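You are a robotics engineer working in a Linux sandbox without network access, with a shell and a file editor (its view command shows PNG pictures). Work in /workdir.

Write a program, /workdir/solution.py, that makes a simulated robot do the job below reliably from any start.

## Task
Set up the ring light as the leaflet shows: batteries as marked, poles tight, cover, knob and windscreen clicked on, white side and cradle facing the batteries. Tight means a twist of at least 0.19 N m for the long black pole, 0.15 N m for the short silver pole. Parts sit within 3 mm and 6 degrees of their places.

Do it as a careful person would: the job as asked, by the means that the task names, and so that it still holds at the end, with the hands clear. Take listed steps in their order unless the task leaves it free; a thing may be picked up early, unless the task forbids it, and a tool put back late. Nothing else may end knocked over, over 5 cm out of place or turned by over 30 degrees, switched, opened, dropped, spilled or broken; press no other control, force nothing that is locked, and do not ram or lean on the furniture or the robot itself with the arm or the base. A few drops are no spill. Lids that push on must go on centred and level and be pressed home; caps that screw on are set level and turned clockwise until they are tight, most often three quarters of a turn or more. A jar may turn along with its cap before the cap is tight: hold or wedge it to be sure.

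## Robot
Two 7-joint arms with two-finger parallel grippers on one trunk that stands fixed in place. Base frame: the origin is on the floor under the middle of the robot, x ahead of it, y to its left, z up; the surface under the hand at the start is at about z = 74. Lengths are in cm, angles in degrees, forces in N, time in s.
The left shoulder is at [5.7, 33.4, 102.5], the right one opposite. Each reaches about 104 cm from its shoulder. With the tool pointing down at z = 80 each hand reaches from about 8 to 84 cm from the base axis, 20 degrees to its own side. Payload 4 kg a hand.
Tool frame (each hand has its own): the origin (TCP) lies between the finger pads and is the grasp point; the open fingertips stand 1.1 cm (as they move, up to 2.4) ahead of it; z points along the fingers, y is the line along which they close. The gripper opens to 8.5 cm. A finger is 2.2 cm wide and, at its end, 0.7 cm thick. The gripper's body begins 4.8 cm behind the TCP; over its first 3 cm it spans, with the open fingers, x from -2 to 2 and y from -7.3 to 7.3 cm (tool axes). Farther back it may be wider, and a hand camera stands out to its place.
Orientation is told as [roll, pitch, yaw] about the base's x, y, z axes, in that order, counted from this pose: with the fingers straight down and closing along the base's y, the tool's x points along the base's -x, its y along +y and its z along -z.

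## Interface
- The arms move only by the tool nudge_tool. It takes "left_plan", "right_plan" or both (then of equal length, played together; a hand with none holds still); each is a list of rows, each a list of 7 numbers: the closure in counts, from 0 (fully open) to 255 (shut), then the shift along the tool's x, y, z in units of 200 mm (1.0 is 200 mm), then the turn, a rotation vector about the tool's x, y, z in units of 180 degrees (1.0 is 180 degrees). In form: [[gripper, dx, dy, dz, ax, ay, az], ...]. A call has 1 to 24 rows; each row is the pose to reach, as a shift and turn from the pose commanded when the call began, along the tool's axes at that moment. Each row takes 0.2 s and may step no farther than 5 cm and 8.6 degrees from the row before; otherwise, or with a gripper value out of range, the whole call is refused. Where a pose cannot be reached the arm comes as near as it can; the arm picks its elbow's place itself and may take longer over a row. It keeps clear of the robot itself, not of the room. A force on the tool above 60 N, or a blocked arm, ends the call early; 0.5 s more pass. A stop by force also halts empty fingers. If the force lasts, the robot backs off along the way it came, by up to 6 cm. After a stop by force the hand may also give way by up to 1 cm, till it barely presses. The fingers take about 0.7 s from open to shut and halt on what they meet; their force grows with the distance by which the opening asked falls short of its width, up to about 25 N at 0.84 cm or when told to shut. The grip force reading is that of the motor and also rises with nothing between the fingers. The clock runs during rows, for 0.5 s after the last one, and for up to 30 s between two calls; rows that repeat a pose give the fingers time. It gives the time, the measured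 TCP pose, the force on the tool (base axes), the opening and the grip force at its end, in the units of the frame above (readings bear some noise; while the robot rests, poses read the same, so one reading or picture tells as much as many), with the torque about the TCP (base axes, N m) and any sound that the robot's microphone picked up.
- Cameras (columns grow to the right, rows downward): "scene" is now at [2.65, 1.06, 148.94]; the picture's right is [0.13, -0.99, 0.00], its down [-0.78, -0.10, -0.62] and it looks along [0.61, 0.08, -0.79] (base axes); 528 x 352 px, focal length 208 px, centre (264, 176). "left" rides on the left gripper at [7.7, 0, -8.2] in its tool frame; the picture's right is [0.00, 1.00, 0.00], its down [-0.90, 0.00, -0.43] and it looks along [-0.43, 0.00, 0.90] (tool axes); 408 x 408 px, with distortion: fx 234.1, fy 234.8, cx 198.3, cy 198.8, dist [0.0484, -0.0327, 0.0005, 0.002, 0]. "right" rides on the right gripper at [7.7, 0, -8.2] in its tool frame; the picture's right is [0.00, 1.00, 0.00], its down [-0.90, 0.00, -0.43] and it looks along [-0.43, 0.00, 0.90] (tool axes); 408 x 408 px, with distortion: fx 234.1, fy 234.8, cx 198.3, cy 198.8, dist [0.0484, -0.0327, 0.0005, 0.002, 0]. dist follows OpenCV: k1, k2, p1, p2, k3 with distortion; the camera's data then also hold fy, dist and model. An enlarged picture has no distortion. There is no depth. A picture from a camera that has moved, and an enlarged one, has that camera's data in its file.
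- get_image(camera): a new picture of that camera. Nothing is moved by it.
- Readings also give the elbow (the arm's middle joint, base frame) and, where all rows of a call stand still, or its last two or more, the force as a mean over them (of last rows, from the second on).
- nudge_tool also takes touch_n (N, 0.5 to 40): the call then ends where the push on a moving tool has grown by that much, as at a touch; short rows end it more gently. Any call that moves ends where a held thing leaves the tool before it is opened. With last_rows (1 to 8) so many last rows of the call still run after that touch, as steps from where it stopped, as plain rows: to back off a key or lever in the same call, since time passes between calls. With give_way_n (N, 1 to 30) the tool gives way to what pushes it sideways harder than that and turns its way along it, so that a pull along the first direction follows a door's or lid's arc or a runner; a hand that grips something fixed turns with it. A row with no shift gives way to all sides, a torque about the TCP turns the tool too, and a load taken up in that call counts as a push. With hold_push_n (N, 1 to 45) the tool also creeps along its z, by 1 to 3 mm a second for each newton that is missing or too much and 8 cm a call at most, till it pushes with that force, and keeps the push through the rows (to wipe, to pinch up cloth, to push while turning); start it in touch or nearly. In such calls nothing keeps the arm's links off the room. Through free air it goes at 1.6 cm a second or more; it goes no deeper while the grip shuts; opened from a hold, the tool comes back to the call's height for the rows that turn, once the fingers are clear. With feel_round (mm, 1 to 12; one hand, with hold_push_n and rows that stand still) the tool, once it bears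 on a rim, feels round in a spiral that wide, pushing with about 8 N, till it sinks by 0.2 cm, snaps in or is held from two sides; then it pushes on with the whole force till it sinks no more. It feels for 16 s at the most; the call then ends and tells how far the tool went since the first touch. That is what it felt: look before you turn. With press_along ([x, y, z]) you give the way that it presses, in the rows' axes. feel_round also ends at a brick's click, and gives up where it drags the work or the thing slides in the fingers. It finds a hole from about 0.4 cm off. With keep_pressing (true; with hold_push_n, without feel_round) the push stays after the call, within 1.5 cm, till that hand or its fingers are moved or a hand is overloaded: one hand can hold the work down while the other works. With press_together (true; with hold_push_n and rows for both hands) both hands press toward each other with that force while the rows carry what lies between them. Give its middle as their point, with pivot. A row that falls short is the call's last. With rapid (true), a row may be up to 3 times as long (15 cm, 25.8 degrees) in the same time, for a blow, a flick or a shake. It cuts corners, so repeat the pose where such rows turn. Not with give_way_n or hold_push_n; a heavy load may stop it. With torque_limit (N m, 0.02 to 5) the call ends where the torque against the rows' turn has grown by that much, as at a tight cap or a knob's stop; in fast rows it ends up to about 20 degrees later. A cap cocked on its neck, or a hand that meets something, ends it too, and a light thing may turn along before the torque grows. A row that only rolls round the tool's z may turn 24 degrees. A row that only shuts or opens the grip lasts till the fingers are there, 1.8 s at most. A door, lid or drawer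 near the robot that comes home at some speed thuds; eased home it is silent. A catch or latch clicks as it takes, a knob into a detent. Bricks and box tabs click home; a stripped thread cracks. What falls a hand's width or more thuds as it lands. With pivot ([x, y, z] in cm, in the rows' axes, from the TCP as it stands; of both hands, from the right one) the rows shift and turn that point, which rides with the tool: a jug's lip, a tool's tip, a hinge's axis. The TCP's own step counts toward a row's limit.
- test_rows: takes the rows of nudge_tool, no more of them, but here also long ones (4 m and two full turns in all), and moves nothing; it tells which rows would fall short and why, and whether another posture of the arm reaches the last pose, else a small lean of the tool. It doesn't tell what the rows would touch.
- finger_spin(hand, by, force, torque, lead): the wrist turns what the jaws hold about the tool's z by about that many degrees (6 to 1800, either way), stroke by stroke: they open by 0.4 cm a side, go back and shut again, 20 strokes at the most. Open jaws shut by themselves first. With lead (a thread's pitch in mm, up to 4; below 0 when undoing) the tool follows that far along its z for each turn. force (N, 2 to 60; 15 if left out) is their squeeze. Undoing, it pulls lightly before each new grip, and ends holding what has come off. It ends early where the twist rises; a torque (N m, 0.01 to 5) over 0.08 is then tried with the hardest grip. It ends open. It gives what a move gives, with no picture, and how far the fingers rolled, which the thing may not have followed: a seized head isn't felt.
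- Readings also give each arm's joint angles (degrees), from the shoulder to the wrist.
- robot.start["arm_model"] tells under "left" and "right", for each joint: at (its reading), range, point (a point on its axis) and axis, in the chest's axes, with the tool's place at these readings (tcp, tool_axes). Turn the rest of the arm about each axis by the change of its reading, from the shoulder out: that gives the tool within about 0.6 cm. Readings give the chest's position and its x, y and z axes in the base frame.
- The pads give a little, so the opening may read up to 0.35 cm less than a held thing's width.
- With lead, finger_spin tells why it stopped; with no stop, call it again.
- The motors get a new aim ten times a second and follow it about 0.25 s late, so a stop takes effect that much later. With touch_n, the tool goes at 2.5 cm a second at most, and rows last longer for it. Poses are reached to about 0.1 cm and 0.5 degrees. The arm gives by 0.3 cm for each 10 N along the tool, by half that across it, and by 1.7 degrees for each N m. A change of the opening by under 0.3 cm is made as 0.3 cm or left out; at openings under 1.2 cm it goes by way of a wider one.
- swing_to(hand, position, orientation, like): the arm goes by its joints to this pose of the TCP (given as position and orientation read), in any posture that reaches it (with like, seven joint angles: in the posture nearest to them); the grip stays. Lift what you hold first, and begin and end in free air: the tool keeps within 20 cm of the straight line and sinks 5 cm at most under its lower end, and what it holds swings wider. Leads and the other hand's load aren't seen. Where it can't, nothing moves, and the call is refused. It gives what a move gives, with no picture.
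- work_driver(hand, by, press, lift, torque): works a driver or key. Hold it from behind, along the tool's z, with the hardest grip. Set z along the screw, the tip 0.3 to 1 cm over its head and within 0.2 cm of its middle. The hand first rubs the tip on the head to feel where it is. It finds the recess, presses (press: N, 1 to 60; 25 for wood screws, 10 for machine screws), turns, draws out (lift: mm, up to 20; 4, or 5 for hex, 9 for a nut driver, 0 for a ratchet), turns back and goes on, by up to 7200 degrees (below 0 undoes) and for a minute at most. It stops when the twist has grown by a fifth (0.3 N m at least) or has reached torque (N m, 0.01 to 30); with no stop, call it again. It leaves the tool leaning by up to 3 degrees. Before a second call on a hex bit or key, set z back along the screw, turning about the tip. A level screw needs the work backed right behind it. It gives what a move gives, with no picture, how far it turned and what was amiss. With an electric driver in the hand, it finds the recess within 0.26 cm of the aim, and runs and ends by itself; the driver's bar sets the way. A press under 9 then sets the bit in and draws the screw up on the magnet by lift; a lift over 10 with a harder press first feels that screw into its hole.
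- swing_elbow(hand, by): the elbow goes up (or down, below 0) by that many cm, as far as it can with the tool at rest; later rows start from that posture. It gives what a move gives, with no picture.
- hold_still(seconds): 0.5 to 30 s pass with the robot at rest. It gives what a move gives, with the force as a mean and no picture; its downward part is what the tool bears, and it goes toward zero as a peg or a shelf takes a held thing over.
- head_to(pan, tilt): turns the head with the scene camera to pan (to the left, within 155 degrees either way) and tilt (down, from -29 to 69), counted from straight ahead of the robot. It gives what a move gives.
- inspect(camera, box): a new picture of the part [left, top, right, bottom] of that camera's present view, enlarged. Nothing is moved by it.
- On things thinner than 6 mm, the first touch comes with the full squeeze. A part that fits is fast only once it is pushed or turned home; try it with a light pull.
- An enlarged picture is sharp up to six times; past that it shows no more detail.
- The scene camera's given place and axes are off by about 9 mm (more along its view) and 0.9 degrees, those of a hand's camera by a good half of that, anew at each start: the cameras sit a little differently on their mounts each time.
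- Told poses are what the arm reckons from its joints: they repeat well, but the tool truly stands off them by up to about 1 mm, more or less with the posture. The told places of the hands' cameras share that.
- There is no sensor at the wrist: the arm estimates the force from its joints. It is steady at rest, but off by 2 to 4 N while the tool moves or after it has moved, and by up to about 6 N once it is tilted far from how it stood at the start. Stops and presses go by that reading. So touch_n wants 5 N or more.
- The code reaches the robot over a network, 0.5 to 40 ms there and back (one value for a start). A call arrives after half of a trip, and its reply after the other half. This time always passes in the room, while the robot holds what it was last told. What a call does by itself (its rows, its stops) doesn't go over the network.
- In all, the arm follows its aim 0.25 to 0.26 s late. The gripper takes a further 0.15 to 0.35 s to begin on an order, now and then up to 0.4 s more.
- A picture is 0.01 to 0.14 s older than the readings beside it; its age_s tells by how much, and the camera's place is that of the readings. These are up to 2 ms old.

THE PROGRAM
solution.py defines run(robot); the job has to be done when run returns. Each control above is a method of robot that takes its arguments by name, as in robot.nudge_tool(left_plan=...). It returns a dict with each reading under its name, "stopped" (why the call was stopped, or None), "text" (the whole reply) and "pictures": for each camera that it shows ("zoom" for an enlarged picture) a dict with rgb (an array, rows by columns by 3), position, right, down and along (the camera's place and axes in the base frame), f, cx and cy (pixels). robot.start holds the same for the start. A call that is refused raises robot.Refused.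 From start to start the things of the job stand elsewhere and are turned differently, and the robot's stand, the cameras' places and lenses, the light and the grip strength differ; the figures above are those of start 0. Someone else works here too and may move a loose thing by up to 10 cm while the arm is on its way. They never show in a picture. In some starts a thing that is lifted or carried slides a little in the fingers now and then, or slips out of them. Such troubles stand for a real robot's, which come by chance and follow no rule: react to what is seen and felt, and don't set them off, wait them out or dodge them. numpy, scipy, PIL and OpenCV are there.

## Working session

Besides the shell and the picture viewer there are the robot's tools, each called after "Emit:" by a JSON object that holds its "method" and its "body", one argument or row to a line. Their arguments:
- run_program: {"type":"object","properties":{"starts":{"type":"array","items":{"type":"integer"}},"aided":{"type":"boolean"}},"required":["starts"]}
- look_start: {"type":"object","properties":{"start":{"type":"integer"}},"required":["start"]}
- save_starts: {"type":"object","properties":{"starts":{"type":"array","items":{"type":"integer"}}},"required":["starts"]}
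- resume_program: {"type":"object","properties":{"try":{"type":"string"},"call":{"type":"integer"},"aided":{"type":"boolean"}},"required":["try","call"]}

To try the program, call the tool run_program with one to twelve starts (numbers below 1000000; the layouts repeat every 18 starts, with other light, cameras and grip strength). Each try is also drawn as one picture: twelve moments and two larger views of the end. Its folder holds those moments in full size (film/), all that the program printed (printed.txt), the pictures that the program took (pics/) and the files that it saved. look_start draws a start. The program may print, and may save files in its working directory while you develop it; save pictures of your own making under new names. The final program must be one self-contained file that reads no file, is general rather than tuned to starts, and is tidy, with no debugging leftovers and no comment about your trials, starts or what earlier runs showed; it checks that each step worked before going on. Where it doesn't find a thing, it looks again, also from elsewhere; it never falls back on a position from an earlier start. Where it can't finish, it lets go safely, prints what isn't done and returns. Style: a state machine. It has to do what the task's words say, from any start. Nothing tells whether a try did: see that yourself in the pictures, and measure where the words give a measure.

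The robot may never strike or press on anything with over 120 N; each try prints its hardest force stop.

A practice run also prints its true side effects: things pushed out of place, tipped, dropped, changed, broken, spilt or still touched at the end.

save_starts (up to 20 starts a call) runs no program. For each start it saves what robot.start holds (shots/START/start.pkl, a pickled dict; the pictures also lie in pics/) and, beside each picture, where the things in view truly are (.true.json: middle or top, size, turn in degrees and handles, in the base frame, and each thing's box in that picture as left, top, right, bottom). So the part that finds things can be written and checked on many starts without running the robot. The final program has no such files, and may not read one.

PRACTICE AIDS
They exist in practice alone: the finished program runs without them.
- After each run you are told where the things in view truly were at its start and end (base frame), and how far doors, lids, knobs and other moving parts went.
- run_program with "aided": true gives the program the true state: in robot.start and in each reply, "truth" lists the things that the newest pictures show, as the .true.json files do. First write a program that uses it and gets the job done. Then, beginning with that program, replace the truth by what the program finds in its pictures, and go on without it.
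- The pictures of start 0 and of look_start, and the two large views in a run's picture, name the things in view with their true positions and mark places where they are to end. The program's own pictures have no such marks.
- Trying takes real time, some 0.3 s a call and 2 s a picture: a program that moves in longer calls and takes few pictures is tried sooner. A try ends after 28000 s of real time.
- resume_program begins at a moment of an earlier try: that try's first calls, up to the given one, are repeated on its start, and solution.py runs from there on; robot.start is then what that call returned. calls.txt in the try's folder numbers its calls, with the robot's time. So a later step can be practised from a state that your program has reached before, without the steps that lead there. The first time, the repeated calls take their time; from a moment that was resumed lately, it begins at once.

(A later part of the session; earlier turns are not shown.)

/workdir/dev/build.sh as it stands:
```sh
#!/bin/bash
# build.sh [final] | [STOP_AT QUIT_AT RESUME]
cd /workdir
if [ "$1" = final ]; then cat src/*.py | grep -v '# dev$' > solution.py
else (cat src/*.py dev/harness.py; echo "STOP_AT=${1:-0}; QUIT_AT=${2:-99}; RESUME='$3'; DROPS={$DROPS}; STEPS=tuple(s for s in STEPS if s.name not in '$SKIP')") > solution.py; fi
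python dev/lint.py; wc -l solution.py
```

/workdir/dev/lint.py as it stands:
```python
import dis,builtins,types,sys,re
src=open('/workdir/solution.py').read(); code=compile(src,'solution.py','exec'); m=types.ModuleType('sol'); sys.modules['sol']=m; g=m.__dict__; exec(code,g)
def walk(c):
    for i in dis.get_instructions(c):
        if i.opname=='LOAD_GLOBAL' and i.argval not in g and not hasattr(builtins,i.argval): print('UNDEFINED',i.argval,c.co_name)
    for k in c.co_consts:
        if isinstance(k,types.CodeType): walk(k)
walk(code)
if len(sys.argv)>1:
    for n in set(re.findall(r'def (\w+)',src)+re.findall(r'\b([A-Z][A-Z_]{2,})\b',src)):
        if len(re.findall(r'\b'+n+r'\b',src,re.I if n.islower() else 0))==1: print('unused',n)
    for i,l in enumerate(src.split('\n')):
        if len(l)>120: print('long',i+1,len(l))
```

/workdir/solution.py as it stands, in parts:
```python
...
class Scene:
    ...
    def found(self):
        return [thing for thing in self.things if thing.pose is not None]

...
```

```bash
cd /workdir && for d in runs/02[2-9]_* runs/03[0-2]_*; do n=$(cat $d/printed.txt $d/log.txt 2>/dev/null | grep -a "^!!\|^[a-z_]*, " | grep -ac "left the tool"); [ $n != 0 ] && { echo "$d $n"; cat $d/printed.txt $d/log.txt 2>/dev/null | grep -a "^!!\|^[a-z_]*, " | grep -a "left the tool" | cut -c1-60; }; done; cat src/h_grips.py
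```

```text
runs/022_start12 2
lower, windscreen: stopped in row 8 (left hand): the held th
!! lower, windscreen: stopped in row 8 (left hand): the held
runs/022_start16 2
carry, silver pole: stopped in row 3 (right hand): the held 
!! carry, silver pole: stopped in row 3 (right hand): the he
runs/022_start2 2
carry, crossbar: stopped in row 4 (left hand): the held thin
!! carry, crossbar: stopped in row 4 (left hand): the held t
runs/023_start17 2
carry, battery: stopped in row 6 (left hand): the held thing
!! carry, battery: stopped in row 6 (left hand): the held th
runs/023_start4 6
carry, battery: stopped in row 8 (left hand): the held thing
grip, crossbar: stopped in row 4 (left hand): the held thing
carry, windscreen: stopped in row 1 (right hand): the held t
!! carry, battery: stopped in row 8 (left hand): the held th
!! grip, crossbar: stopped in row 4 (left hand): the held th
!! carry, windscreen: stopped in row 1 (right hand): the hel
runs/023_start6 10
carry, battery: stopped in row 11 (left hand): the held thin
grip, knob: stopped in row 4 (left hand): the held thing lef
carry, silver pole: stopped in row 1 (right hand): the held 
carry, windscreen: stopped in row 3 (left hand): the held th
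carry, ring: stopped in row 8 (left hand): the held thing le
!! carry, battery: stopped in row 11 (left hand): the held t
!! grip, knob: stopped in row 4 (left hand): the held thing 
!! carry, silver pole: stopped in row 1 (right hand): the he
!! carry, windscreen: stopped in row 3 (left hand): the held
!! carry, ring: stopped in row 8 (left hand): the held thing
runs/024_start7 1
!! carry, microphone: stopped in row 8 (left hand): the held
runs/025_start15 1
!! align, battery: stopped in row 1 (left hand): the held th
runs/025_start29 1
!! carry, battery: stopped in row 5 (left hand): the held th
runs/026_start34 1
!! grip, crossbar: stopped in row 1 (right hand): the held t
runs/026_start35 4
!! carry, crossbar: stopped in row 10 (left hand): the held 
!! carry, crossbar: stopped in row 5 (left hand): the held t
!! carry, crossbar: stopped in row 9 (left hand): the held t
!! carry, crossbar: stopped in row 9 (right hand): the held 
runs/027_start47 1
grip, windscreen: stopped in row 1 (right hand): the held th
runs/027_start49 1
align, battery: stopped in row 1 (left hand): the held thing
runs/027_start51 1
carry, battery: stopped in row 11 (left hand): the held thin
runs/027_start53 1
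carry, ring: stopped in row 8 (left hand): the held thing le
runs/028_start67 1
!! grip, windscreen: stopped in row 1 (right hand): the held
runs/032_start106 1
carry, crossbar: stopped in row 9 (right hand): the held thi
runs/032_start107 1
carry, windscreen: stopped in row 1 (right hand): the held t
runs/032_start110 2
carry, crossbar: stopped in row 8 (left hand): the held thin
grip, black pole: stopped in row 4 (right hand): the held th
runs/032_start111 4
grip, battery: stopped in row 4 (left hand): the held thing 
grip, battery: stopped in row 4 (left hand): the held thing 
carry, battery: stopped in row 6 (left hand): the held thing
grip, battery: stopped in row 4 (left hand): the held thing 


# ----------------------------------------------------------------------------- choosing grips

def ring_pinches():
    for angle in np.arange(-112.5, 113, 22.5):
        outward = turn(angle * EY)[:3, 2]
        point, lever = RING_FACE[:3, 3] + 6.6 * outward, 0.8 * abs(outward[0])
        for side in (-1, 1):
            yield point, side * EY, 2.15, lever
            if angle % 45 == 0:
                yield point, side * outward, 2.8, lever + 2


# Where a part may be pinched: the point, the line of closing, the width there and how poor a hold it is.
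PINCHES = {
    'foot': [((*POST, 5.6), side * axis, 1.34, 0) for axis in (EX, EY) for side in (-1, 1)],
    'battery': [*[((0, 0, z), EY, 1.4, flaw) for z, flaw in ((2.5, 0), (1.0, 1.2), (4.0, 1.2), (0.4, 4), (4.6, 4))],
                *[((x, 0, 2.5), side * EZ, 5.0, 1 + 2 * x) for x in (0, 0.77) for side in (-1, 1)]],
    'cover': [((0, 0, 2.65), EX, 1.2, 0), ((0, 0, 2.65), EY, 4.3, 0.8), ((0, 0, 1.2), EX, 6.8, 1.5)],
    'knob': [((0, 0, 1.2), EY, 2.4, 0), ((0, 0, 0.6), EY, 2.4, 0.3), *[((0, 0, 0.9), z, 1.8, 1) for z in (EZ, -EZ)]],
    'crossbar': [((0, 0, 1.15), EY, 2.8, 0)] + [((x, 0, 0.75), axis, width, 1.5) for x in (-3.0, 3.0)
                                                for axis, width in ((EY, 1.15), (EZ, 1.0), (-EZ, 1.0))],
    'black pole': [((0, 0, 5.5), EY, 2.5, 0.1), ((0, 0, 3.5), EY, 2.5, 0)],
    'silver pole': [((0, 0, 3.9), EY, 2.5, 0.1), ((0, 0, 2.5), EY, 2.5, 0)],
    'microphone': [((0, 0, z), turn(angle * EZ)[:3, 1], width, flaw) for z, width, flaw, step in (
        (3.6, 2.1, 0, 15), (5.2, 2.1, 0, 15), (2.7, 2.1, 0.7, 15), (7.1, 1.88, 1.5, 30), (1.0, 1.17, 2, 90))
        for angle in range(0, 90, step)],
    'cradle': [(point, side * axis, width, flaw) for side in (-1, 1) for point, axis, width, flaw in (
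        ((0, 0.45, 7.6), EY, 0.6, 0), ((0, 0.45, 7.6), EX, 3.1, 0.8),
        ((-3.8, -0.6, 4.3), EX, 0.36, 2), ((3.8, -0.6, 4.3), EX, 0.36, 2))],
    'windscreen': [((0, 0, 1.7), EY, 3.4, 0)],
    'ring': list(ring_pinches()),
}
# How far the fingertips reach past the pinched point and sit beside it, and how poor a hold that is.
BITES = [(reach, beside, flaw + 2 * beside ** 2) for reach, flaw in ((1.7, 0), (0.95, 0.2), (0.53, 0.7))
         for beside in (0, -0.5, 0.5, -0.8, 0.8)]
REGRIP_COST, DETOUR_COST = 2.5, 15
# The directions, in a part's own axes, that may point up when it is put down on a board.
RESTS = {'battery': (EX,), 'cover': (EZ, EY, -EY, EX, -EX), 'knob': (EZ, EX, -EZ), 'crossbar': (EZ, EY, -EY, -EZ),
         'black pole': (EZ, EX), 'silver pole': (EZ, EX), 'microphone': (EX,), 'cradle': (EY, -EY),
         'windscreen': (EZ, EX), 'ring': (EY, -EY)}


@functools.cache
def grips(name):
    """The tool poses, in a part's own axes, at which the hand fits round it; their widths and flaws."""
    part, found = Body(name, SHAPES[name], frame()), []
    for point, closing, width, flaw in PINCHES[name]:
        approach = -EX if abs(closing[2]) > 0.99 else unit(np.cross(np.cross(closing, -EZ), closing))
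        pinch = frame_along(approach, np.cross(closing, approach), point)
        tilts = range(0, 360, 360 if abs(closing[2]) > 0.99 and name not in SYMMETRY else 15)
        options = [(pinch @ turn(tilt * EY) @ shift(beside, 0, reach - fingertip(width)), width, flaw + poor)
                   for tilt in tilts for reach, beside, poor in BITES]
        gaps = clearance([part], np.array([option[0] for option in options]), hand_balls(width + 0.6), floor=-99)
        found += itertools.compress(options, gaps > 0.12)
    return tuple(np.array(column) for column in zip(*found))


def is_in_holder(part, pose):
    return part.name in HOLDERS and pose[2, 2] > 0.9


def screwing_poses(pole):
    return frame(TOOL_DOWN, apply(pole.pose, PINCHES[pole.name][0][0])) @ spins(pole.name)


def pushing_poses(part, spin):
    """Poses of the shut fingers just short of a part, from which they push it along a spin's x; their flaws."""
    heights = np.arange(part.centre[2] - 0.4, (placed_balls(part) @ (0, 0, 1, 1)).max() - 0.2, 0.2)
    leans = [frame(TOOL_DOWN) @ turn(angle * EZ) @ turn(tilt * EY) @ shift(z=-fingertip(0))
             for angle in range(0, 360, 90) for tilt in (0, -20, 20, -45, 45)]
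    poses = np.array([shift(*part.centre[:2], height) @ spin @ lean for height in heights for lean in leans])
    index = np.arange(len(poses))
    while len(index):
        poses[index, :3, 3] -= 0.2 * spin[:3, 0]
        index = index[clearance([part], poses[index], hand_balls(0), floor=0) < -0.1]
    return shift(*-spin[:3, 0]) @ poses, np.repeat(heights - heights[0], len(leans))


def pose_costs(arms, bodies, poses, openings, lift=0.0):
    """Per arm and tool pose: how awkward and cramped it is; infinite if the hand can't come, lift or leave."""
    costs = np.full((len(arms), len(poses)), np.inf)
    index = np.flatnonzero(poses[:, 2, 2] < 0.3)
    for cost, arm in zip(costs, arms if len(index) else ()):
        cost[index] = np.maximum(arm.strain(poses[index]), arm.strain(shift(z=lift) @ poses[index]))
    tilt = angle_between(poses[:, :3, 2], -EZ)
    costs += tilt / 70 + 4 * ramp(tilt, 62, 105)
    for rise, back in ((0, 0), (0.5, 0), (lift, 0), (0, 2.5), (0, 5)):
        for opening in np.unique(openings):
            index = np.flatnonzero(np.isfinite(costs).any(axis=0) & (openings == opening))
            gaps = clearance(bodies, shift(z=rise) @ poses[index] @ shift(z=-back), padded_hand(opening), 0.8)
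            costs[:, index] += np.where(gaps > LEAST_GAP, (rise + back > 0) * ramp(gaps, 0.8, 0) ** 2, np.inf)
    return costs


class Holds:
    """All ways to hold a part that is at some pose: the tool poses by grip and spin, and their costs by arm."""

    def __init__(self, arms, bodies, part, lift, wanted=True):
        grip_poses, widths, _ = grips(part.name)
        pose = part.pose if part.name in SYMMETRY else frame_along(part.pose[:3, 2], EZ + EX / 99, part.pose[:3, 3])
        self.part, self.lift = part, lift
        self.poses = pose @ spins(part.name) @ grip_poses[:, None]
        self.costs = np.full((len(arms), *self.poses.shape[:2]), np.inf)
        wanted, count = np.broadcast_to(wanted, len(widths)), self.poses.shape[1]
        self.costs[:, wanted] = pose_costs(arms, bodies, self.poses[wanted].reshape(-1, 4, 4),
                                           np.repeat(widths[wanted] + 0.6, count), lift).reshape(len(arms), -1, count)

    @property
    def usable(self):
        return np.isfinite(self.costs).any(axis=(0, 2))


def transfer_costs(source, target):
    """Per arm and grip: the cost of taking a part from one pose to another."""
    return source.costs.min(axis=2) + target.costs.min(axis=2) + grips(source.part.name)[2]


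@dataclasses.dataclass
class Transfer:
    """One arm picks a part up and puts it down, in its seat (final) or somewhere on the way there."""
    arm: Arm
    part: Body
    width: float
    grip: np.ndarray  # the tool's pose in the axes of the part as it lies
    lift: float
    target: np.ndarray
    hover: float
    held: np.ndarray  # the part's pose in the tool's axes, spun as it is to be put down
    cost: float
    final: bool = False
    jams: int = 0

    @property
    def placing(self):
        """The tool's pose when the part is at its target."""
        return self.target @ invert(self.held)

    @property
    def is_snug(self):
        """Whether the part goes into or onto something at its target."""
        return self.final or is_in_holder(self.part, self.target)

    @property
    def is_held(self):
        return abs(self.arm.opening - self.width) < min(0.5, 0.75 * self.width)

    def height(self, tool):
        """How far the part stands above its target when the tool is at a pose."""
        return (self.part.at(tool @ self.held).centre - self.part.at(self.target).centre)[2]


def cheapest(*transfers):
    return min(filter(None, transfers), key=lambda transfer: transfer.cost, default=None)


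class Planner:
    """Finds transfers that bring parts to their seats; whim is noise on the costs, to vary a retry."""

    def __init__(self, arms, bodies, whim=0.0):
        self.arms, self.bodies, self.whim = arms, bodies, whim

    def around(self, part):
        return [body for body in self.bodies if body is not part]

    def holds(self, part, pose, lift, wanted=True):
        return Holds(self.arms, self.around(part), part.at(pose), lift, wanted)

    def has_grip(self, arm, part, pose, width, least_gap=-0.1):
        """Whether the hand can be at a pose round a part."""
        gap = clearance(self.around(part), pose[None], hand_balls(width + 0.5))[0]
        log('    has_grip gap %.2f' % gap, arm.strain(pose[None]), quiet=least_gap == -0.2 or gap > 0.1 and arm.strain(pose[None])[0] < 9)  # dev
        return gap > least_gap and arm.overreach(pose) < 0.35

    def handiest(self, part, poses, width, flaws=0.0):
        """The arm and, of some tool poses at a part, the one that is the least trouble."""
        bodies = self.around(part)
        costs = pose_costs(self.arms, bodies, poses, np.full(len(poses), width + 0.6)) + flaws
        costs += self.whim * np.random.default_rng().random(costs.shape)
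        for number, index in np.argwhere(np.isfinite(costs))[np.argsort(costs[np.isfinite(costs)])][:20]:
            if way_out(self.arms[number], poses[index], width, part, bodies):
                return self.arms[number], poses[index]
        raise Setback(f'neither hand gets to the {part.name}')

    def foot_shift(self, foot):
        """The way by which the foot has to be drawn nearer for a hand to get above its poles; None if not at all."""
        top = next(step for step in reversed(STEPS) if step.twist)
        pose = shift(z=top.proud) @ screwing_poses(Body(top.name, SHAPES[top.name], foot.pose @ top.seat))[0]

        def overreach(way):
            return min(arm.overreach(shift(*way) @ pose) for arm in self.arms)

        def bother(way):
            poses = line(foot.pose, shift(*way) @ foot.pose, 1.0, ROW_TURN)
            gap = clearance(self.around(foot), poses, foot.shape.balls, 0.5, floor=0).min()
            return 8 * max(overreach(way), -0.5) + overreach(way) - 3 * gap + 2 * max(length(way) - 4.5, 0)

        if overreach(np.zeros(3)) < 0.05:
            return None
        return min((-distance * turn(angle * EZ)[:3, 0] for distance in np.arange(1, 12, 0.5)
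                    for angle in range(-30, 31, 10)), key=bother)

    def transfer(self, part, source, target):
        """The cheapest transfer between two poses whose ways are all free."""
        bodies, (_, widths, _) = self.around(part), grips(part.name)
        whims = self.whim * np.random.default_rng().random((len(self.arms), len(widths)))
        for _ in range(12):
            costs = transfer_costs(source, target) + whims
            number, grip = np.unravel_index(costs.argmin(), costs.shape)
            if np.isinf(costs[number, grip]):
                break
            arm, ends = self.arms[number], []
            for holds in (source, target):
                spin = holds.costs[number, grip].argmin()
                if way_out(arm, holds.poses[grip, spin], widths[grip], holds.part, bodies):
                    ends.append(holds.poses[grip, spin])
                else:
                    holds.costs[number][resembles(holds.poses, holds.poses[grip, spin])] += 1.5
            if len(ends) == 2:
                held = invert(ends[1]) @ target.part.pose
                start, goal = (shift(z=holds.lift) @ end for holds, end in zip((source, target), ends))
                if next(routes(arm, start, goal, bodies, widths[grip], part.at(held)), None) is not None:
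                    return Transfer(arm, part, widths[grip], invert(part.pose) @ ends[0], source.lift,
                                    target.part.pose, target.lift, held, costs[number, grip])
                for holds, end in zip((source, target), ends):
                    holds.costs[number][resembles(holds.poses, end)] += 1.5
        return None

    def resting_poses(self, part):
        """Yields groups of poses in which a part could be put down for a while, the handiest group first."""
        bodies, yaws = self.around(part), [turn(angle * EZ) for angle in range(0, 360, 45)]
        for holders in (body for body in bodies if body.name == 'holders'):
            for at in HOLDERS.get(part.name, ()):
                yield [holders.pose @ shift(*at, BOARD_TOP) @ yaw for yaw in yaws[::2 if part.name == 'cradle' else 1]]
        boards = [body for body in bodies if body.name == 'board']
        grid = list(itertools.product(*(spread(size / 2 - 3, 1.5) for size in BOARD_SIZE), [BOARD_TOP]))
        spots = np.vstack([np.empty((0, 3)), *[apply(board.pose, grid) for board in boards]])
        room = np.min([body.distance(spots + height * EZ) - height / 5 for body in bodies if body not in boards
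                       for height in (0.5, 5, 10)], axis=0)
        merit = np.minimum(room, max(6, part.shape.radius)) - length(spots - part.centre) / 12
        merit -= np.max([length(spots - arm.shoulder) for arm in self.arms], axis=0) / 6
        roll = turn((part.name == 'microphone') * heading(part.pose[2]) * EZ)
        for _ in range(4 if boards else 0):
            spot, poses = spots[merit.argmax()], []
            merit -= 5 * ramp(length(spots - spot), 20, 0)
            for up in apply(roll, RESTS[part.name]):
                stance = invert(frame_along(up, EZ + EX)) @ shift(*-part.shape.centre)
                depth = (placed_balls(part.at(stance)) @ (0, 0, -1, 1)).max()
                poses += [shift(*spot + depth * EZ) @ yaw @ stance
                          for yaw in yaws[:1 if part.name not in SYMMETRY and abs(up[2]) > 0.99 else 8]]
            yield poses

    def has_room(self, part, pose):
        others = [body for body in self.around(part)
                  if body.name != 'board' and not (body.name == 'holders' and is_in_holder(part, pose))]
        return clearance(others, pose[None], part.shape.balls)[0] > 0.7

    def staged(self, part, source, onward):
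        """A transfer to the resting pose for which its own cost and the onward cost add up to the least."""
        options = []
        for group in self.resting_poses(part) if source.usable.any() else ():
            for pose in (pose for pose in group if self.has_room(part, pose)):
                later = onward(pose) + REGRIP_COST + apart(pose, part.pose)[0] / 30
                if np.isfinite(later):
                    rest = self.holds(part, pose, source.lift, source.usable)
                    options.append((-transfer_costs(source, rest).min() - later, rest, later))
            if options and -ranked(options)[0][0] < source.costs.min() + REGRIP_COST + 4.5:
                break
        for _, rest, later in ranked(options)[:5]:
            transfer = self.transfer(part, source, rest)
            if transfer:
                return dataclasses.replace(transfer, cost=transfer.cost + later)
        return None

    def source(self, part):
        """The ways to hold a part where it lies, and to lift it till it is free."""
        lifts = np.arange(2.8 if is_in_holder(part, part.pose) else 1.8, 5, 0.5)
        gaps = clearance(self.around(part), np.array([shift(z=lift) @ part.pose for lift in lifts]), part.shape.balls)
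        return self.holds(part, part.pose, lifts[np.argmax(gaps > 0.3)])

    def bring(self, part, goal, hover):
        """The next transfer on a part's way to its seat."""
        source, seat = self.source(part), self.holds(part, goal, hover)

        def onward(pose):
            later = DETOUR_COST * (1 + angle_between(pose[2, :3], goal[2, :3]) / 90)
            return min(transfer_costs(self.holds(part, pose, source.lift, seat.usable), seat).min(), later)

        direct = self.transfer(part, source, seat)
        direct = direct and dataclasses.replace(direct, final=True)
        if not seat.usable.any() or direct and direct.cost < source.costs.min() + seat.costs.min() + 4:
            return direct
        return cheapest(direct, self.staged(part, source, onward))

    def set_aside(self, part, place):
        """A transfer that takes a part well away from a place and from the foot."""
        foot = next(body for body in self.bodies if body.name == 'foot')

        def onward(pose):
            if length((part.at(pose).centre - place)[:2]) < length((part.centre - place)[:2]) + 5:
                return np.inf
            return 3 * ramp(part.at(pose).distance(apply(foot.pose, (*POST, 12))), 22, 10) + 1 - pose[2, 2]

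        return self.staged(part, self.source(part), onward)

    def is_shut_in(self, part, coming):
        """Whether a loose part is in the next part's seat, or hard to get at once those before it are mounted."""
        way_in = np.array([shift(z=height) @ coming[0].pose for height in (0, 1, 2)])
        if clearance([part], way_in, coming[0].shape.balls).min() < 0:
            return True
        earlier = list(itertools.takewhile(lambda body: body.name != part.name, coming))
        if not earlier or earlier[0].distance(part.centre) > 8:
            return False
        now, later = self.source(part), Planner(self.arms, [*self.bodies, *earlier]).source(part)
        return later.costs.min() > now.costs.min() + 2 or later.usable.sum() < min(now.usable.sum() / 2, 10)

    def next_transfer(self, part, hover, loose, coming):
        """The part's next transfer, or that of another loose part that is in its way or would be shut in by it."""
        others, goal = [other for other in loose if other is not part], coming[0].pose
        for other in others:
            aside = self.is_shut_in(other, coming) and self.set_aside(other, coming[0].centre)
            if aside:
                return aside
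        best = self.bring(part, goal, hover)
        for place in (part.centre, coming[0].centre):
            for _, other in ranked((-other.distance(place), other) for other in others)[:2]:
                if (not best or best.cost > 7) and other.distance(place) < 16:
                    freed = Planner(self.arms, self.around(other)).bring(part, goal, hover)
                    aside = freed and self.set_aside(other, place)
                    best = cheapest(best, aside and dataclasses.replace(aside, cost=aside.cost + freed.cost))
        return best

    def shove(self, part):
        """An arm, a pose of its shut fingers and a way by which they push a part to where it can be gripped."""
        bodies, now = self.around(part), self.source(part).usable.sum()
        for distance in (2.5, 6, 1, 11) if now < 30 else ():
            options = []
            for spin in spins('hand'):
                path = line(part.pose, shift(*distance * spin[:3, 0]) @ part.pose, 0.5, ROW_TURN)
                if clearance(bodies, shift(z=0.3) @ path, part.shape.balls).min() > -0.1 * distance:
                    gain = self.holds(part, path[-1], 1.8).usable.sum() - now
                    options.append((gain * (2 + min(spin[0, 0], 0)), spin))
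            for spin in (spin for gain, spin in ranked(options) if gain > 0):
                way, (poses, flaws) = distance * spin[:3, 0], pushing_poses(part, spin)
                for share in (0.3, 0.6, 1):
                    later = shift(*share * (way + unit(way))) @ poses
                    flaws = flaws + pose_costs(self.arms, bodies, later, np.zeros(len(poses))) / 3
                with contextlib.suppress(Setback):
                    return *self.handiest(part, poses, 0, flaws), way
        return None

    def make_room(self, part, loose):
        """A transfer that takes the nearest other loose part away from a part, if one is close."""
        nearest = ranked((-other.distance(part.centre + 6 * EZ), other) for other in loose if other is not part)
        transfers = (self.set_aside(other, part.centre) for nearness, other in nearest if nearness > -12)
        return next(filter(None, transfers), None)


def resembles(poses, pose):
    """Per pose: whether it is turned by less than 10 degrees from the given one."""
    return np.einsum('...ij,ij->...', poses[..., :3, :3], pose[:3, :3]) > 1 + 2 * np.cos(np.radians(10))
```

```bash
cd /workdir && dev/build.sh final && cmp solution.py v/solution_032.py && nproc
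```

```text
2514 solution.py
2
```

Emit:
{"method": "run_program", "body": {
  "starts": [112,113,114,115,116,117]
}}

```text
start 112: the program ran to its end; ended at 909 s after 537 calls; force stops 0; side effects: none; picture: runs/034_start112/film.png
truly, at the start (base frame, cm): ring light foot middle [58.5, -3.0, 77.8], turned -90.0 degrees; crossbar middle [62.5, 21.5, 76.3], turned -90.0 degrees; small light ring middle [61.7, -28.9, 84.4], turned -92.0 degrees; phone cradle middle [49.8, -33.1, 79.6], turned -92.0 degrees; microphone middle [59.0, -43.7, 75.1], turned 172.0 degrees; battery middle [49.1, 37.6, 74.7], turned -160.0 degrees; battery middle [49.5, 27.8, 76.2], turned 0.0 degrees; battery middle [44.8, 19.9, 75.5], turned -10.0 degrees; battery cover middle [48.9, 11.0, 76.7], turned 163.0 degrees; dimmer knob middle [58.1, 26.8, 76.0], turned -58.0 degrees; long black pole middle [56.4, -34.7, 79.3], turned -169.0 degrees; short silver pole middle [69.2, -31.0, 75.2], turned -89.0 degrees; foam windscreen middle [55.8, -19.1, 77.0], turned 107.0 degrees; ring parts board middle [55.3, -25.8, 75.5], turned -92.0 degrees; battery parts board middle [56.0, 21.5, 74.9], turned -90.0 degrees; side panel tube middle [71.2, 47.7, 74.5], turned -85.0 degrees
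truly, at the end (base frame, cm): ring light foot middle [58.5, -3.0, 77.8], turned -90.0 degrees; crossbar middle [64.0, -3.0, 79.8], turned -90.0 degrees; small light ring middle [64.0, -3.0, 101.5], turned -89.0 degrees; phone cradle middle [63.6, 7.5, 83.5], turned -90.0 degrees; microphone middle [64.1, -13.5, 83.2], turned -3.0 degrees; battery middle [58.5, -0.5, 76.3], turned -90.0 degrees; battery middle [52.5, -0.5, 76.4], turned -90.0 degrees; battery middle [55.5, -0.5, 76.3], turned -90.0 degrees; battery cover middle [55.5, -0.5, 77.2], turned 90.0 degrees; dimmer knob middle [54.0, -7.5, 76.8], turned -111.0 degrees; long black pole middle [64.0, -3.0, 84.4], turned -145.0 degrees; short silver pole middle [64.0, -3.0, 90.7], turned 87.0 degrees; foam windscreen middle [64.1, -13.5, 87.1], turned 84.0 degrees; battery parts board middle [56.0, 21.5, 74.9], turned -90.0 degrees; ring parts board middle [55.3, -25.8, 75.5], turned -92.0 degrees
The ring light is set up.

start 113: the program ran to its end; ended at 862 s after 552 calls; force stops 0; side effects: none; picture: runs/034_start113/film.png
truly, at the start (base frame, cm): ring light foot middle [63.5, 12.0, 77.8], turned -90.0 degrees; crossbar middle [67.9, 44.8, 76.3], turned 81.0 degrees; small light ring middle [65.9, -16.8, 84.4], turned -92.0 degrees; phone cradle middle [53.9, -20.9, 79.6], turned -92.0 degrees; microphone middle [71.0, -8.1, 78.2], turned 89.0 degrees; battery middle [52.5, 37.1, 75.8], turned -174.0 degrees; battery middle [58.4, 51.0, 75.3], turned 117.0 degrees; battery middle [59.1, 39.8, 75.8], turned -90.0 degrees; battery cover middle [51.2, 25.8, 76.5], turned 105.0 degrees; dimmer knob middle [64.3, 29.2, 76.0], turned -73.0 degrees; long black pole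 middle [51.4, -0.9, 79.3], turned -11.0 degrees; short silver pole middle [58.8, 3.8, 76.7], turned -13.0 degrees; foam windscreen middle [75.0, -11.5, 75.7], turned -143.0 degrees; battery parts board middle [61.0, 36.5, 74.9], turned -90.0 degrees; ring parts board middle [59.5, -13.6, 75.5], turned -92.0 degrees
truly, at the end (base frame, cm): ring light foot middle [63.5, 12.0, 77.8], turned -90.0 degrees; crossbar middle [69.0, 11.9, 79.8], turned -90.0 degrees; small light ring middle [69.1, 12.0, 101.5], turned -92.0 degrees; phone cradle middle [68.7, 22.5, 83.5], turned -90.0 degrees; microphone middle [69.1, 1.4, 83.2], turned 179.0 degrees; battery middle [60.6, 14.5, 76.3], turned -90.0 degrees; battery middle [57.5, 14.5, 76.4], turned -91.0 degrees; battery middle [63.5, 14.5, 76.3], turned -90.0 degrees; battery cover middle [60.5, 14.5, 77.2], turned 89.0 degrees; dimmer knob middle [59.0, 7.5, 76.8], turned -98.0 degrees; long black pole middle [69.0, 12.0, 84.4], turned -5.0 degrees; short silver pole middle [69.0, 12.0, 90.7], turned -105.0 degrees; foam windscreen middle [69.1, 1.4, 87.1], turned -18.0 degrees; battery parts board middle [61.0, 36.5, 74.9], turned -90.0 degrees; ring parts board middle [59.5, -13.6, 75.5], turned -92.0 degrees
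The ring light is set up.

start 114: the program ran to its end; ended at 1025 s after 648 calls; force stops 0; side effects: none; picture: runs/034_start114/film.png
truly, at the start (base frame, cm): ring light foot middle [67.2, 12.4, 77.8], turned -74.0 degrees; crossbar middle [74.0, 36.7, 76.3], turned -92.0 degrees; small light ring middle [70.9, -15.2, 84.4], turned -89.0 degrees; phone cradle middle [59.2, -19.9, 79.6], turned -89.0 degrees; microphone middle [55.0, -20.2, 79.3], turned 20.0 degrees; battery middle [56.3, 50.8, 74.7], turned -103.0 degrees; battery middle [67.9, 35.8, 75.8], turned 104.0 degrees; battery middle [60.4, 56.1, 74.7], turned -145.0 degrees; battery cover middle [59.1, 29.7, 76.7], turned 26.0 degrees; dimmer knob middle [56.0, 39.7, 75.4], turned 69.0 degrees; long black pole middle [67.0, -15.3, 79.3], turned -1.0 degrees; short silver pole middle [78.9, -20.4, 75.3], turned 106.0 degrees; foam windscreen middle [65.4, -8.5, 77.0], turned -82.0 degrees; ring parts board middle [64.4, -12.3, 75.5], turned -89.0 degrees; battery parts board middle [67.5, 36.9, 74.9], turned -92.0 degrees
truly, at the end (base frame, cm): ring light foot middle [67.3, 12.4, 77.8], turned -74.0 degrees; crossbar middle [72.6, 13.9, 79.8], turned 106.0 degrees; small light ring middle [72.5, 13.9, 101.5], turned -75.0 degrees; phone cradle middle [69.4, 23.9, 83.5], turned -74.0 degrees; microphone middle [75.5, 3.8, 83.2], turned 15.0 degrees; battery middle [60.8, 13.1, 76.3], turned -73.0 degrees; battery middle [66.6, 14.8, 76.3], turned -74.0 degrees; battery middle [63.7, 14.0, 76.3], turned -75.0 degrees; battery cover middle [63.7, 14.0, 77.2], turned 105.0 degrees; dimmer knob middle [64.2, 6.8, 76.8], turned 94.0 degrees; long black pole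 middle [72.5, 13.9, 84.4], turned 56.0 degrees; short silver pole middle [72.5, 13.9, 90.7], turned 85.0 degrees; foam windscreen middle [75.5, 3.8, 87.1], turned 49.0 degrees; ring parts board middle [64.4, -12.3, 75.5], turned -89.0 degrees
The ring light is set up.

start 115: the program ran to its end; ended at 904 s after 556 calls; force stops 0; side effects: none; picture: runs/034_start115/film.png
truly, at the start (base frame, cm): ring light foot middle [58.5, -8.0, 77.8], turned -90.0 degrees; crossbar middle [64.9, 16.1, 76.3], turned -92.0 degrees; small light ring middle [61.7, -34.1, 84.4], turned -82.0 degrees; phone cradle middle [50.6, -40.2, 79.6], turned -82.0 degrees; microphone middle [68.6, -23.7, 75.4], turned 103.0 degrees; battery middle [55.3, 27.8, 75.8], turned -75.0 degrees; battery middle [60.4, 23.8, 75.8], turned -88.0 degrees; battery middle [57.6, 20.0, 75.8], turned 59.0 degrees; battery cover middle [56.2, 6.1, 76.7], turned 179.0 degrees; dimmer knob middle [60.5, 30.7, 75.3], turned 30.0 degrees; long black pole middle [56.6, -31.7, 79.3], turned 115.0 degrees; short silver pole middle [55.8, -42.7, 78.6], turned 122.0 degrees; foam windscreen middle [44.6, -28.7, 77.0], turned -110.0 degrees; ring parts board middle [54.9, -32.0, 75.5], turned -82.0 degrees; battery parts board middle [58.4, 16.4, 74.9], turned -92.0 degrees
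truly, at the end (base frame, cm): ring light foot middle [58.5, -8.0, 77.8], turned -90.0 degrees; crossbar middle [64.1, -8.0, 79.8], turned -90.0 degrees; small light ring middle [64.1, -8.0, 101.5], turned -90.0 degrees; phone cradle middle [63.8, 2.4, 83.5], turned -90.0 degrees; microphone middle [64.1, -18.6, 83.2], turned 1.0 degrees; battery middle [52.5, -5.5, 76.4], turned -90.0 degrees; battery middle [58.5, -5.5, 76.3], turned -90.0 degrees; battery middle [55.5, -5.5, 76.4], turned -90.0 degrees; battery cover middle [55.5, -5.5, 77.2], turned 90.0 degrees; dimmer knob middle [54.0, -12.5, 76.8], turned -104.0 degrees; long black pole middle [64.0, -8.0, 84.4], turned -14.0 degrees; short silver pole middle [64.0, -8.0, 90.7], turned 164.0 degrees; foam windscreen middle [64.1, -18.6, 87.1], turned -66.0 degrees; battery parts board middle [58.4, 16.4, 74.9], turned -92.0 degrees
approach, battery: the battery is not where it was
The ring light is set up.

start 116: the program ran to its end; ended at 918 s after 582 calls; force stops 0; side effects: none; picture: runs/034_start116/film.png
truly, at the start (base frame, cm): ring light foot middle [65.6, 5.4, 77.8], turned 89.0 degrees; crossbar middle [76.1, 29.5, 76.3], turned -92.0 degrees; small light ring middle [73.1, -23.6, 84.4], turned -93.0 degrees; phone cradle middle [61.1, -27.5, 79.6], turned -93.0 degrees; microphone middle [81.7, -20.4, 75.0], turned 84.0 degrees; battery middle [64.3, 44.8, 74.7], turned 154.0 degrees; battery middle [63.4, 32.9, 75.8], turned 72.0 degrees; battery middle [71.1, 38.4, 75.8], turned -61.0 degrees; battery cover middle [65.0, 21.3, 76.7], turned 130.0 degrees; dimmer knob middle [58.4, 43.2, 74.9], turned 66.0 degrees; long black pole middle [65.6, -30.3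, 79.3], turned -113.0 degrees; short silver pole middle [68.7, -8.3, 78.6], turned 140.0 degrees; foam windscreen middle [68.3, -22.5, 77.0], turned -3.0 degrees; battery parts board middle [69.6, 29.7, 74.9], turned -92.0 degrees
truly, at the end (base frame, cm): ring light foot middle [65.6, 5.4, 77.8], turned 89.0 degrees; crossbar middle [60.1, 5.4, 79.8], turned -91.0 degrees; small light ring middle [60.1, 5.4, 101.5], turned 89.0 degrees; phone cradle middle [60.2, -5.0, 83.5], turned 89.0 degrees; microphone middle [60.3, 15.9, 83.2], turned 87.0 degrees; battery middle [71.6, 2.8, 76.3], turned 89.0 degrees; battery middle [65.5, 2.9, 76.5], turned 90.0 degrees; battery middle [68.5, 2.8, 76.3], turned 90.0 degrees; battery cover middle [68.6, 2.8, 77.2], turned 90.0 degrees; dimmer knob middle [70.2, 9.8, 76.8], turned 73.0 degrees; long black pole middle [60.1, 5.5, 84.4], turned -62.0 degrees; short silver pole middle [60.1, 5.5, 90.7], turned 158.0 degrees; foam windscreen middle [60.3, 15.9, 87.1], turned -167.0 degrees; ring parts board middle [66.8, -20.3, 75.5], turned -93.0 degrees
grip, windscreen: stopped in row 3 (right hand): the held thing left the tool; the commanded pose is now the measured one
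The ring light is set up.

start 117: the program ran to its end; ended at 819 s after 526 calls; force stops 0; side effects: none; picture: runs/034_start117/film.png
truly, at the start (base frame, cm): ring light foot middle [54.1, 1.9, 77.8], turned 179.0 degrees; crossbar middle [71.0, 28.9, 76.3], turned 73.0 degrees; small light ring middle [67.5, -25.5, 84.4], turned -90.0 degrees; phone cradle middle [55.7, -30.0, 79.6], turned -90.0 degrees; microphone middle [72.8, -8.5, 78.2], turned 156.0 degrees; battery middle [62.2, 30.6, 75.8], turned -169.0 degrees; battery middle [54.5, 32.8, 76.2], turned 0.0 degrees; battery middle [52.6, 19.4, 75.8], turned -29.0 degrees; battery cover middle [71.8, 11.9, 76.3], turned -88.0 degrees; dimmer knob middle [49.1, 38.0, 74.9], turned 156.0 degrees; long black pole middle [72.9, -24.8, 78.2], turned 172.0 degrees; short silver pole middle [61.1, -40.2, 75.2], turned -14.0 degrees; foam windscreen middle [53.6, -10.6, 77.0], turned -51.0 degrees; battery parts board middle [61.0, 26.5, 74.9], turned -90.0 degrees; ring parts board middle [61.0, -22.5, 75.5], turned -90.0 degrees
truly, at the end (base frame, cm): ring light foot middle [54.1, 1.9, 77.8], turned 179.0 degrees; crossbar middle [54.0, -3.6, 79.8], turned -2.0 degrees; small light ring middle [54.0, -3.7, 101.5], turned 178.0 degrees; phone cradle middle [64.4, -3.6, 83.5], turned 179.0 degrees; microphone middle [43.5, -3.3, 83.2], turned 179.0 degrees; battery middle [56.6, 1.8, 76.3], turned 179.0 degrees; battery middle [56.7, 4.8, 76.3], turned 179.0 degrees; battery middle [56.7, 7.8, 76.3], turned 179.0 degrees; battery cover middle [56.7, 4.8, 77.2], turned 179.0 degrees; dimmer knob middle [49.7, 6.5, 76.8], turned 119.0 degrees; long black pole middle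 [54.0, -3.6, 84.4], turned 180.0 degrees; short silver pole middle [54.0, -3.6, 90.7], turned 117.0 degrees; foam windscreen middle [43.5, -3.3, 87.1], turned 166.0 degrees; battery parts board middle [61.0, 26.5, 74.9], turned -90.0 degrees
The ring light is set up.
```

```bash
cd /workdir
grep -n -A32 "^class Step" src/b_shapes.py; grep -n -B1 -A22 "def creep\|def press" src/c_arm.py
```

```text
106:class Step:
107-    """One part's step on the leaflet."""
108-    name: str
109-    seat: np.ndarray  # the part's pose in the foot's axes
110-    depth: float  # how far it slides into or onto its seat
111-    parent: str = 'foot'
112-    proud: float = 0.0  # how high it stands until it is clicked or screwed home
113-    click: float = 0.0  # the push that clicks it home, in N
114-    twist: float = 0.0  # the twist at which it is tight, in N m
115-
116-
117-STEPS = (
118-    *[Step('battery', shift(*bay, 2.33) @ turn(90 * EY) @ shift(z=-2.5), 1.2, proud=0.4, click=14)
119-      for bay in BAYS],
120-    Step('cover', shift(*BAYS[1], PLATE_TOP), 1.5, proud=0.12, click=27),
121-    Step('knob', shift(*KNOB_SHAFT, 1.9), 1.2, proud=0.12, click=27),
122-    Step('crossbar', shift(*POST, 4.6), 3.0),
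123-    Step('black pole', shift(*POST, 6.2), 1.4, proud=0.37, twist=0.19),
124-    Step('silver pole', shift(*POST, 13.25), 1.4, 'black pole', proud=0.37, twist=0.15),
125-    Step('cradle', shift(-SOCKET_OFFSET, POST[1], 5.0), 2.0, 'crossbar'),
126-    Step('microphone', shift(SOCKET_OFFSET, POST[1], 5.0), 2.0, 'crossbar'),
127-    Step('windscreen', shift(SOCKET_OFFSET, POST[1], 11.2), 2.2, 'microphone', proud=0.3, click=11),
128-    Step('ring', shift(*POST, 18.3), 2.0, 'silver pole'),
129-)
130-
131-
132-# ----------------------------------------------------------------------------- the gripper
133-
134-WIDE_OPEN = 8.5
135-CAMERA_MOUNT = frame_along((-0.43, 0, 0.9028), EY, (7.67, 0, -8.1))
136-
137-
138-def fingertip(opening):
187-
188:    def creep(self, goal, touch=7.0):
189-        """Goes slowly toward a pose until something really is in the way; tells how far short it stayed."""
190-        for _ in range(3):
191-            before = self.pose
192-            if not self.move(goal, 0.3, touch_n=touch) or apart(before, self.pose)[0] < 0.2:
193-                break
194-            if apart(goal, self.pose)[0] < 0.8:
195-                break
196-        return apart(goal, self.pose)[0]
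197-
198:    def press(self, force, **options):
199-        """Presses straight down, then eases off; tells the pose that it reached."""
200-        self.play(self.still_rows(8), hold_push_n=float(np.clip(force + self.idle_force, 1, 45)),
201-                  press_along=(-self.pose[2, :3]).tolist(), **options)
202-        reached = self.pose
203-        for _ in range(4):
204-            if self.bearing < 5 or self.pose[2, 3] > reached[2, 3] + 0.1:
205-                break
206-            self.play(self.rows([shift(z=min(0.04 * self.bearing, 1.2)) @ self.pose]))
207-        return reached
208-
209-    def screw(self, twist):
210-        """Turns what lies between the fingers clockwise; tells whether it got as tight as asked."""
211-        for _ in range(5):
212-            stopped = self.link.call('finger_spin', hand=self.side, by=1500, force=15, torque=twist,
213-                                     lead=THREAD_LEAD)['stopped']
214-            self.closure = int(round(255 * (1 - self.opening / WIDE_OPEN)))
215-            if stopped:
216-                return 'twist' in stopped
217-        return False
```

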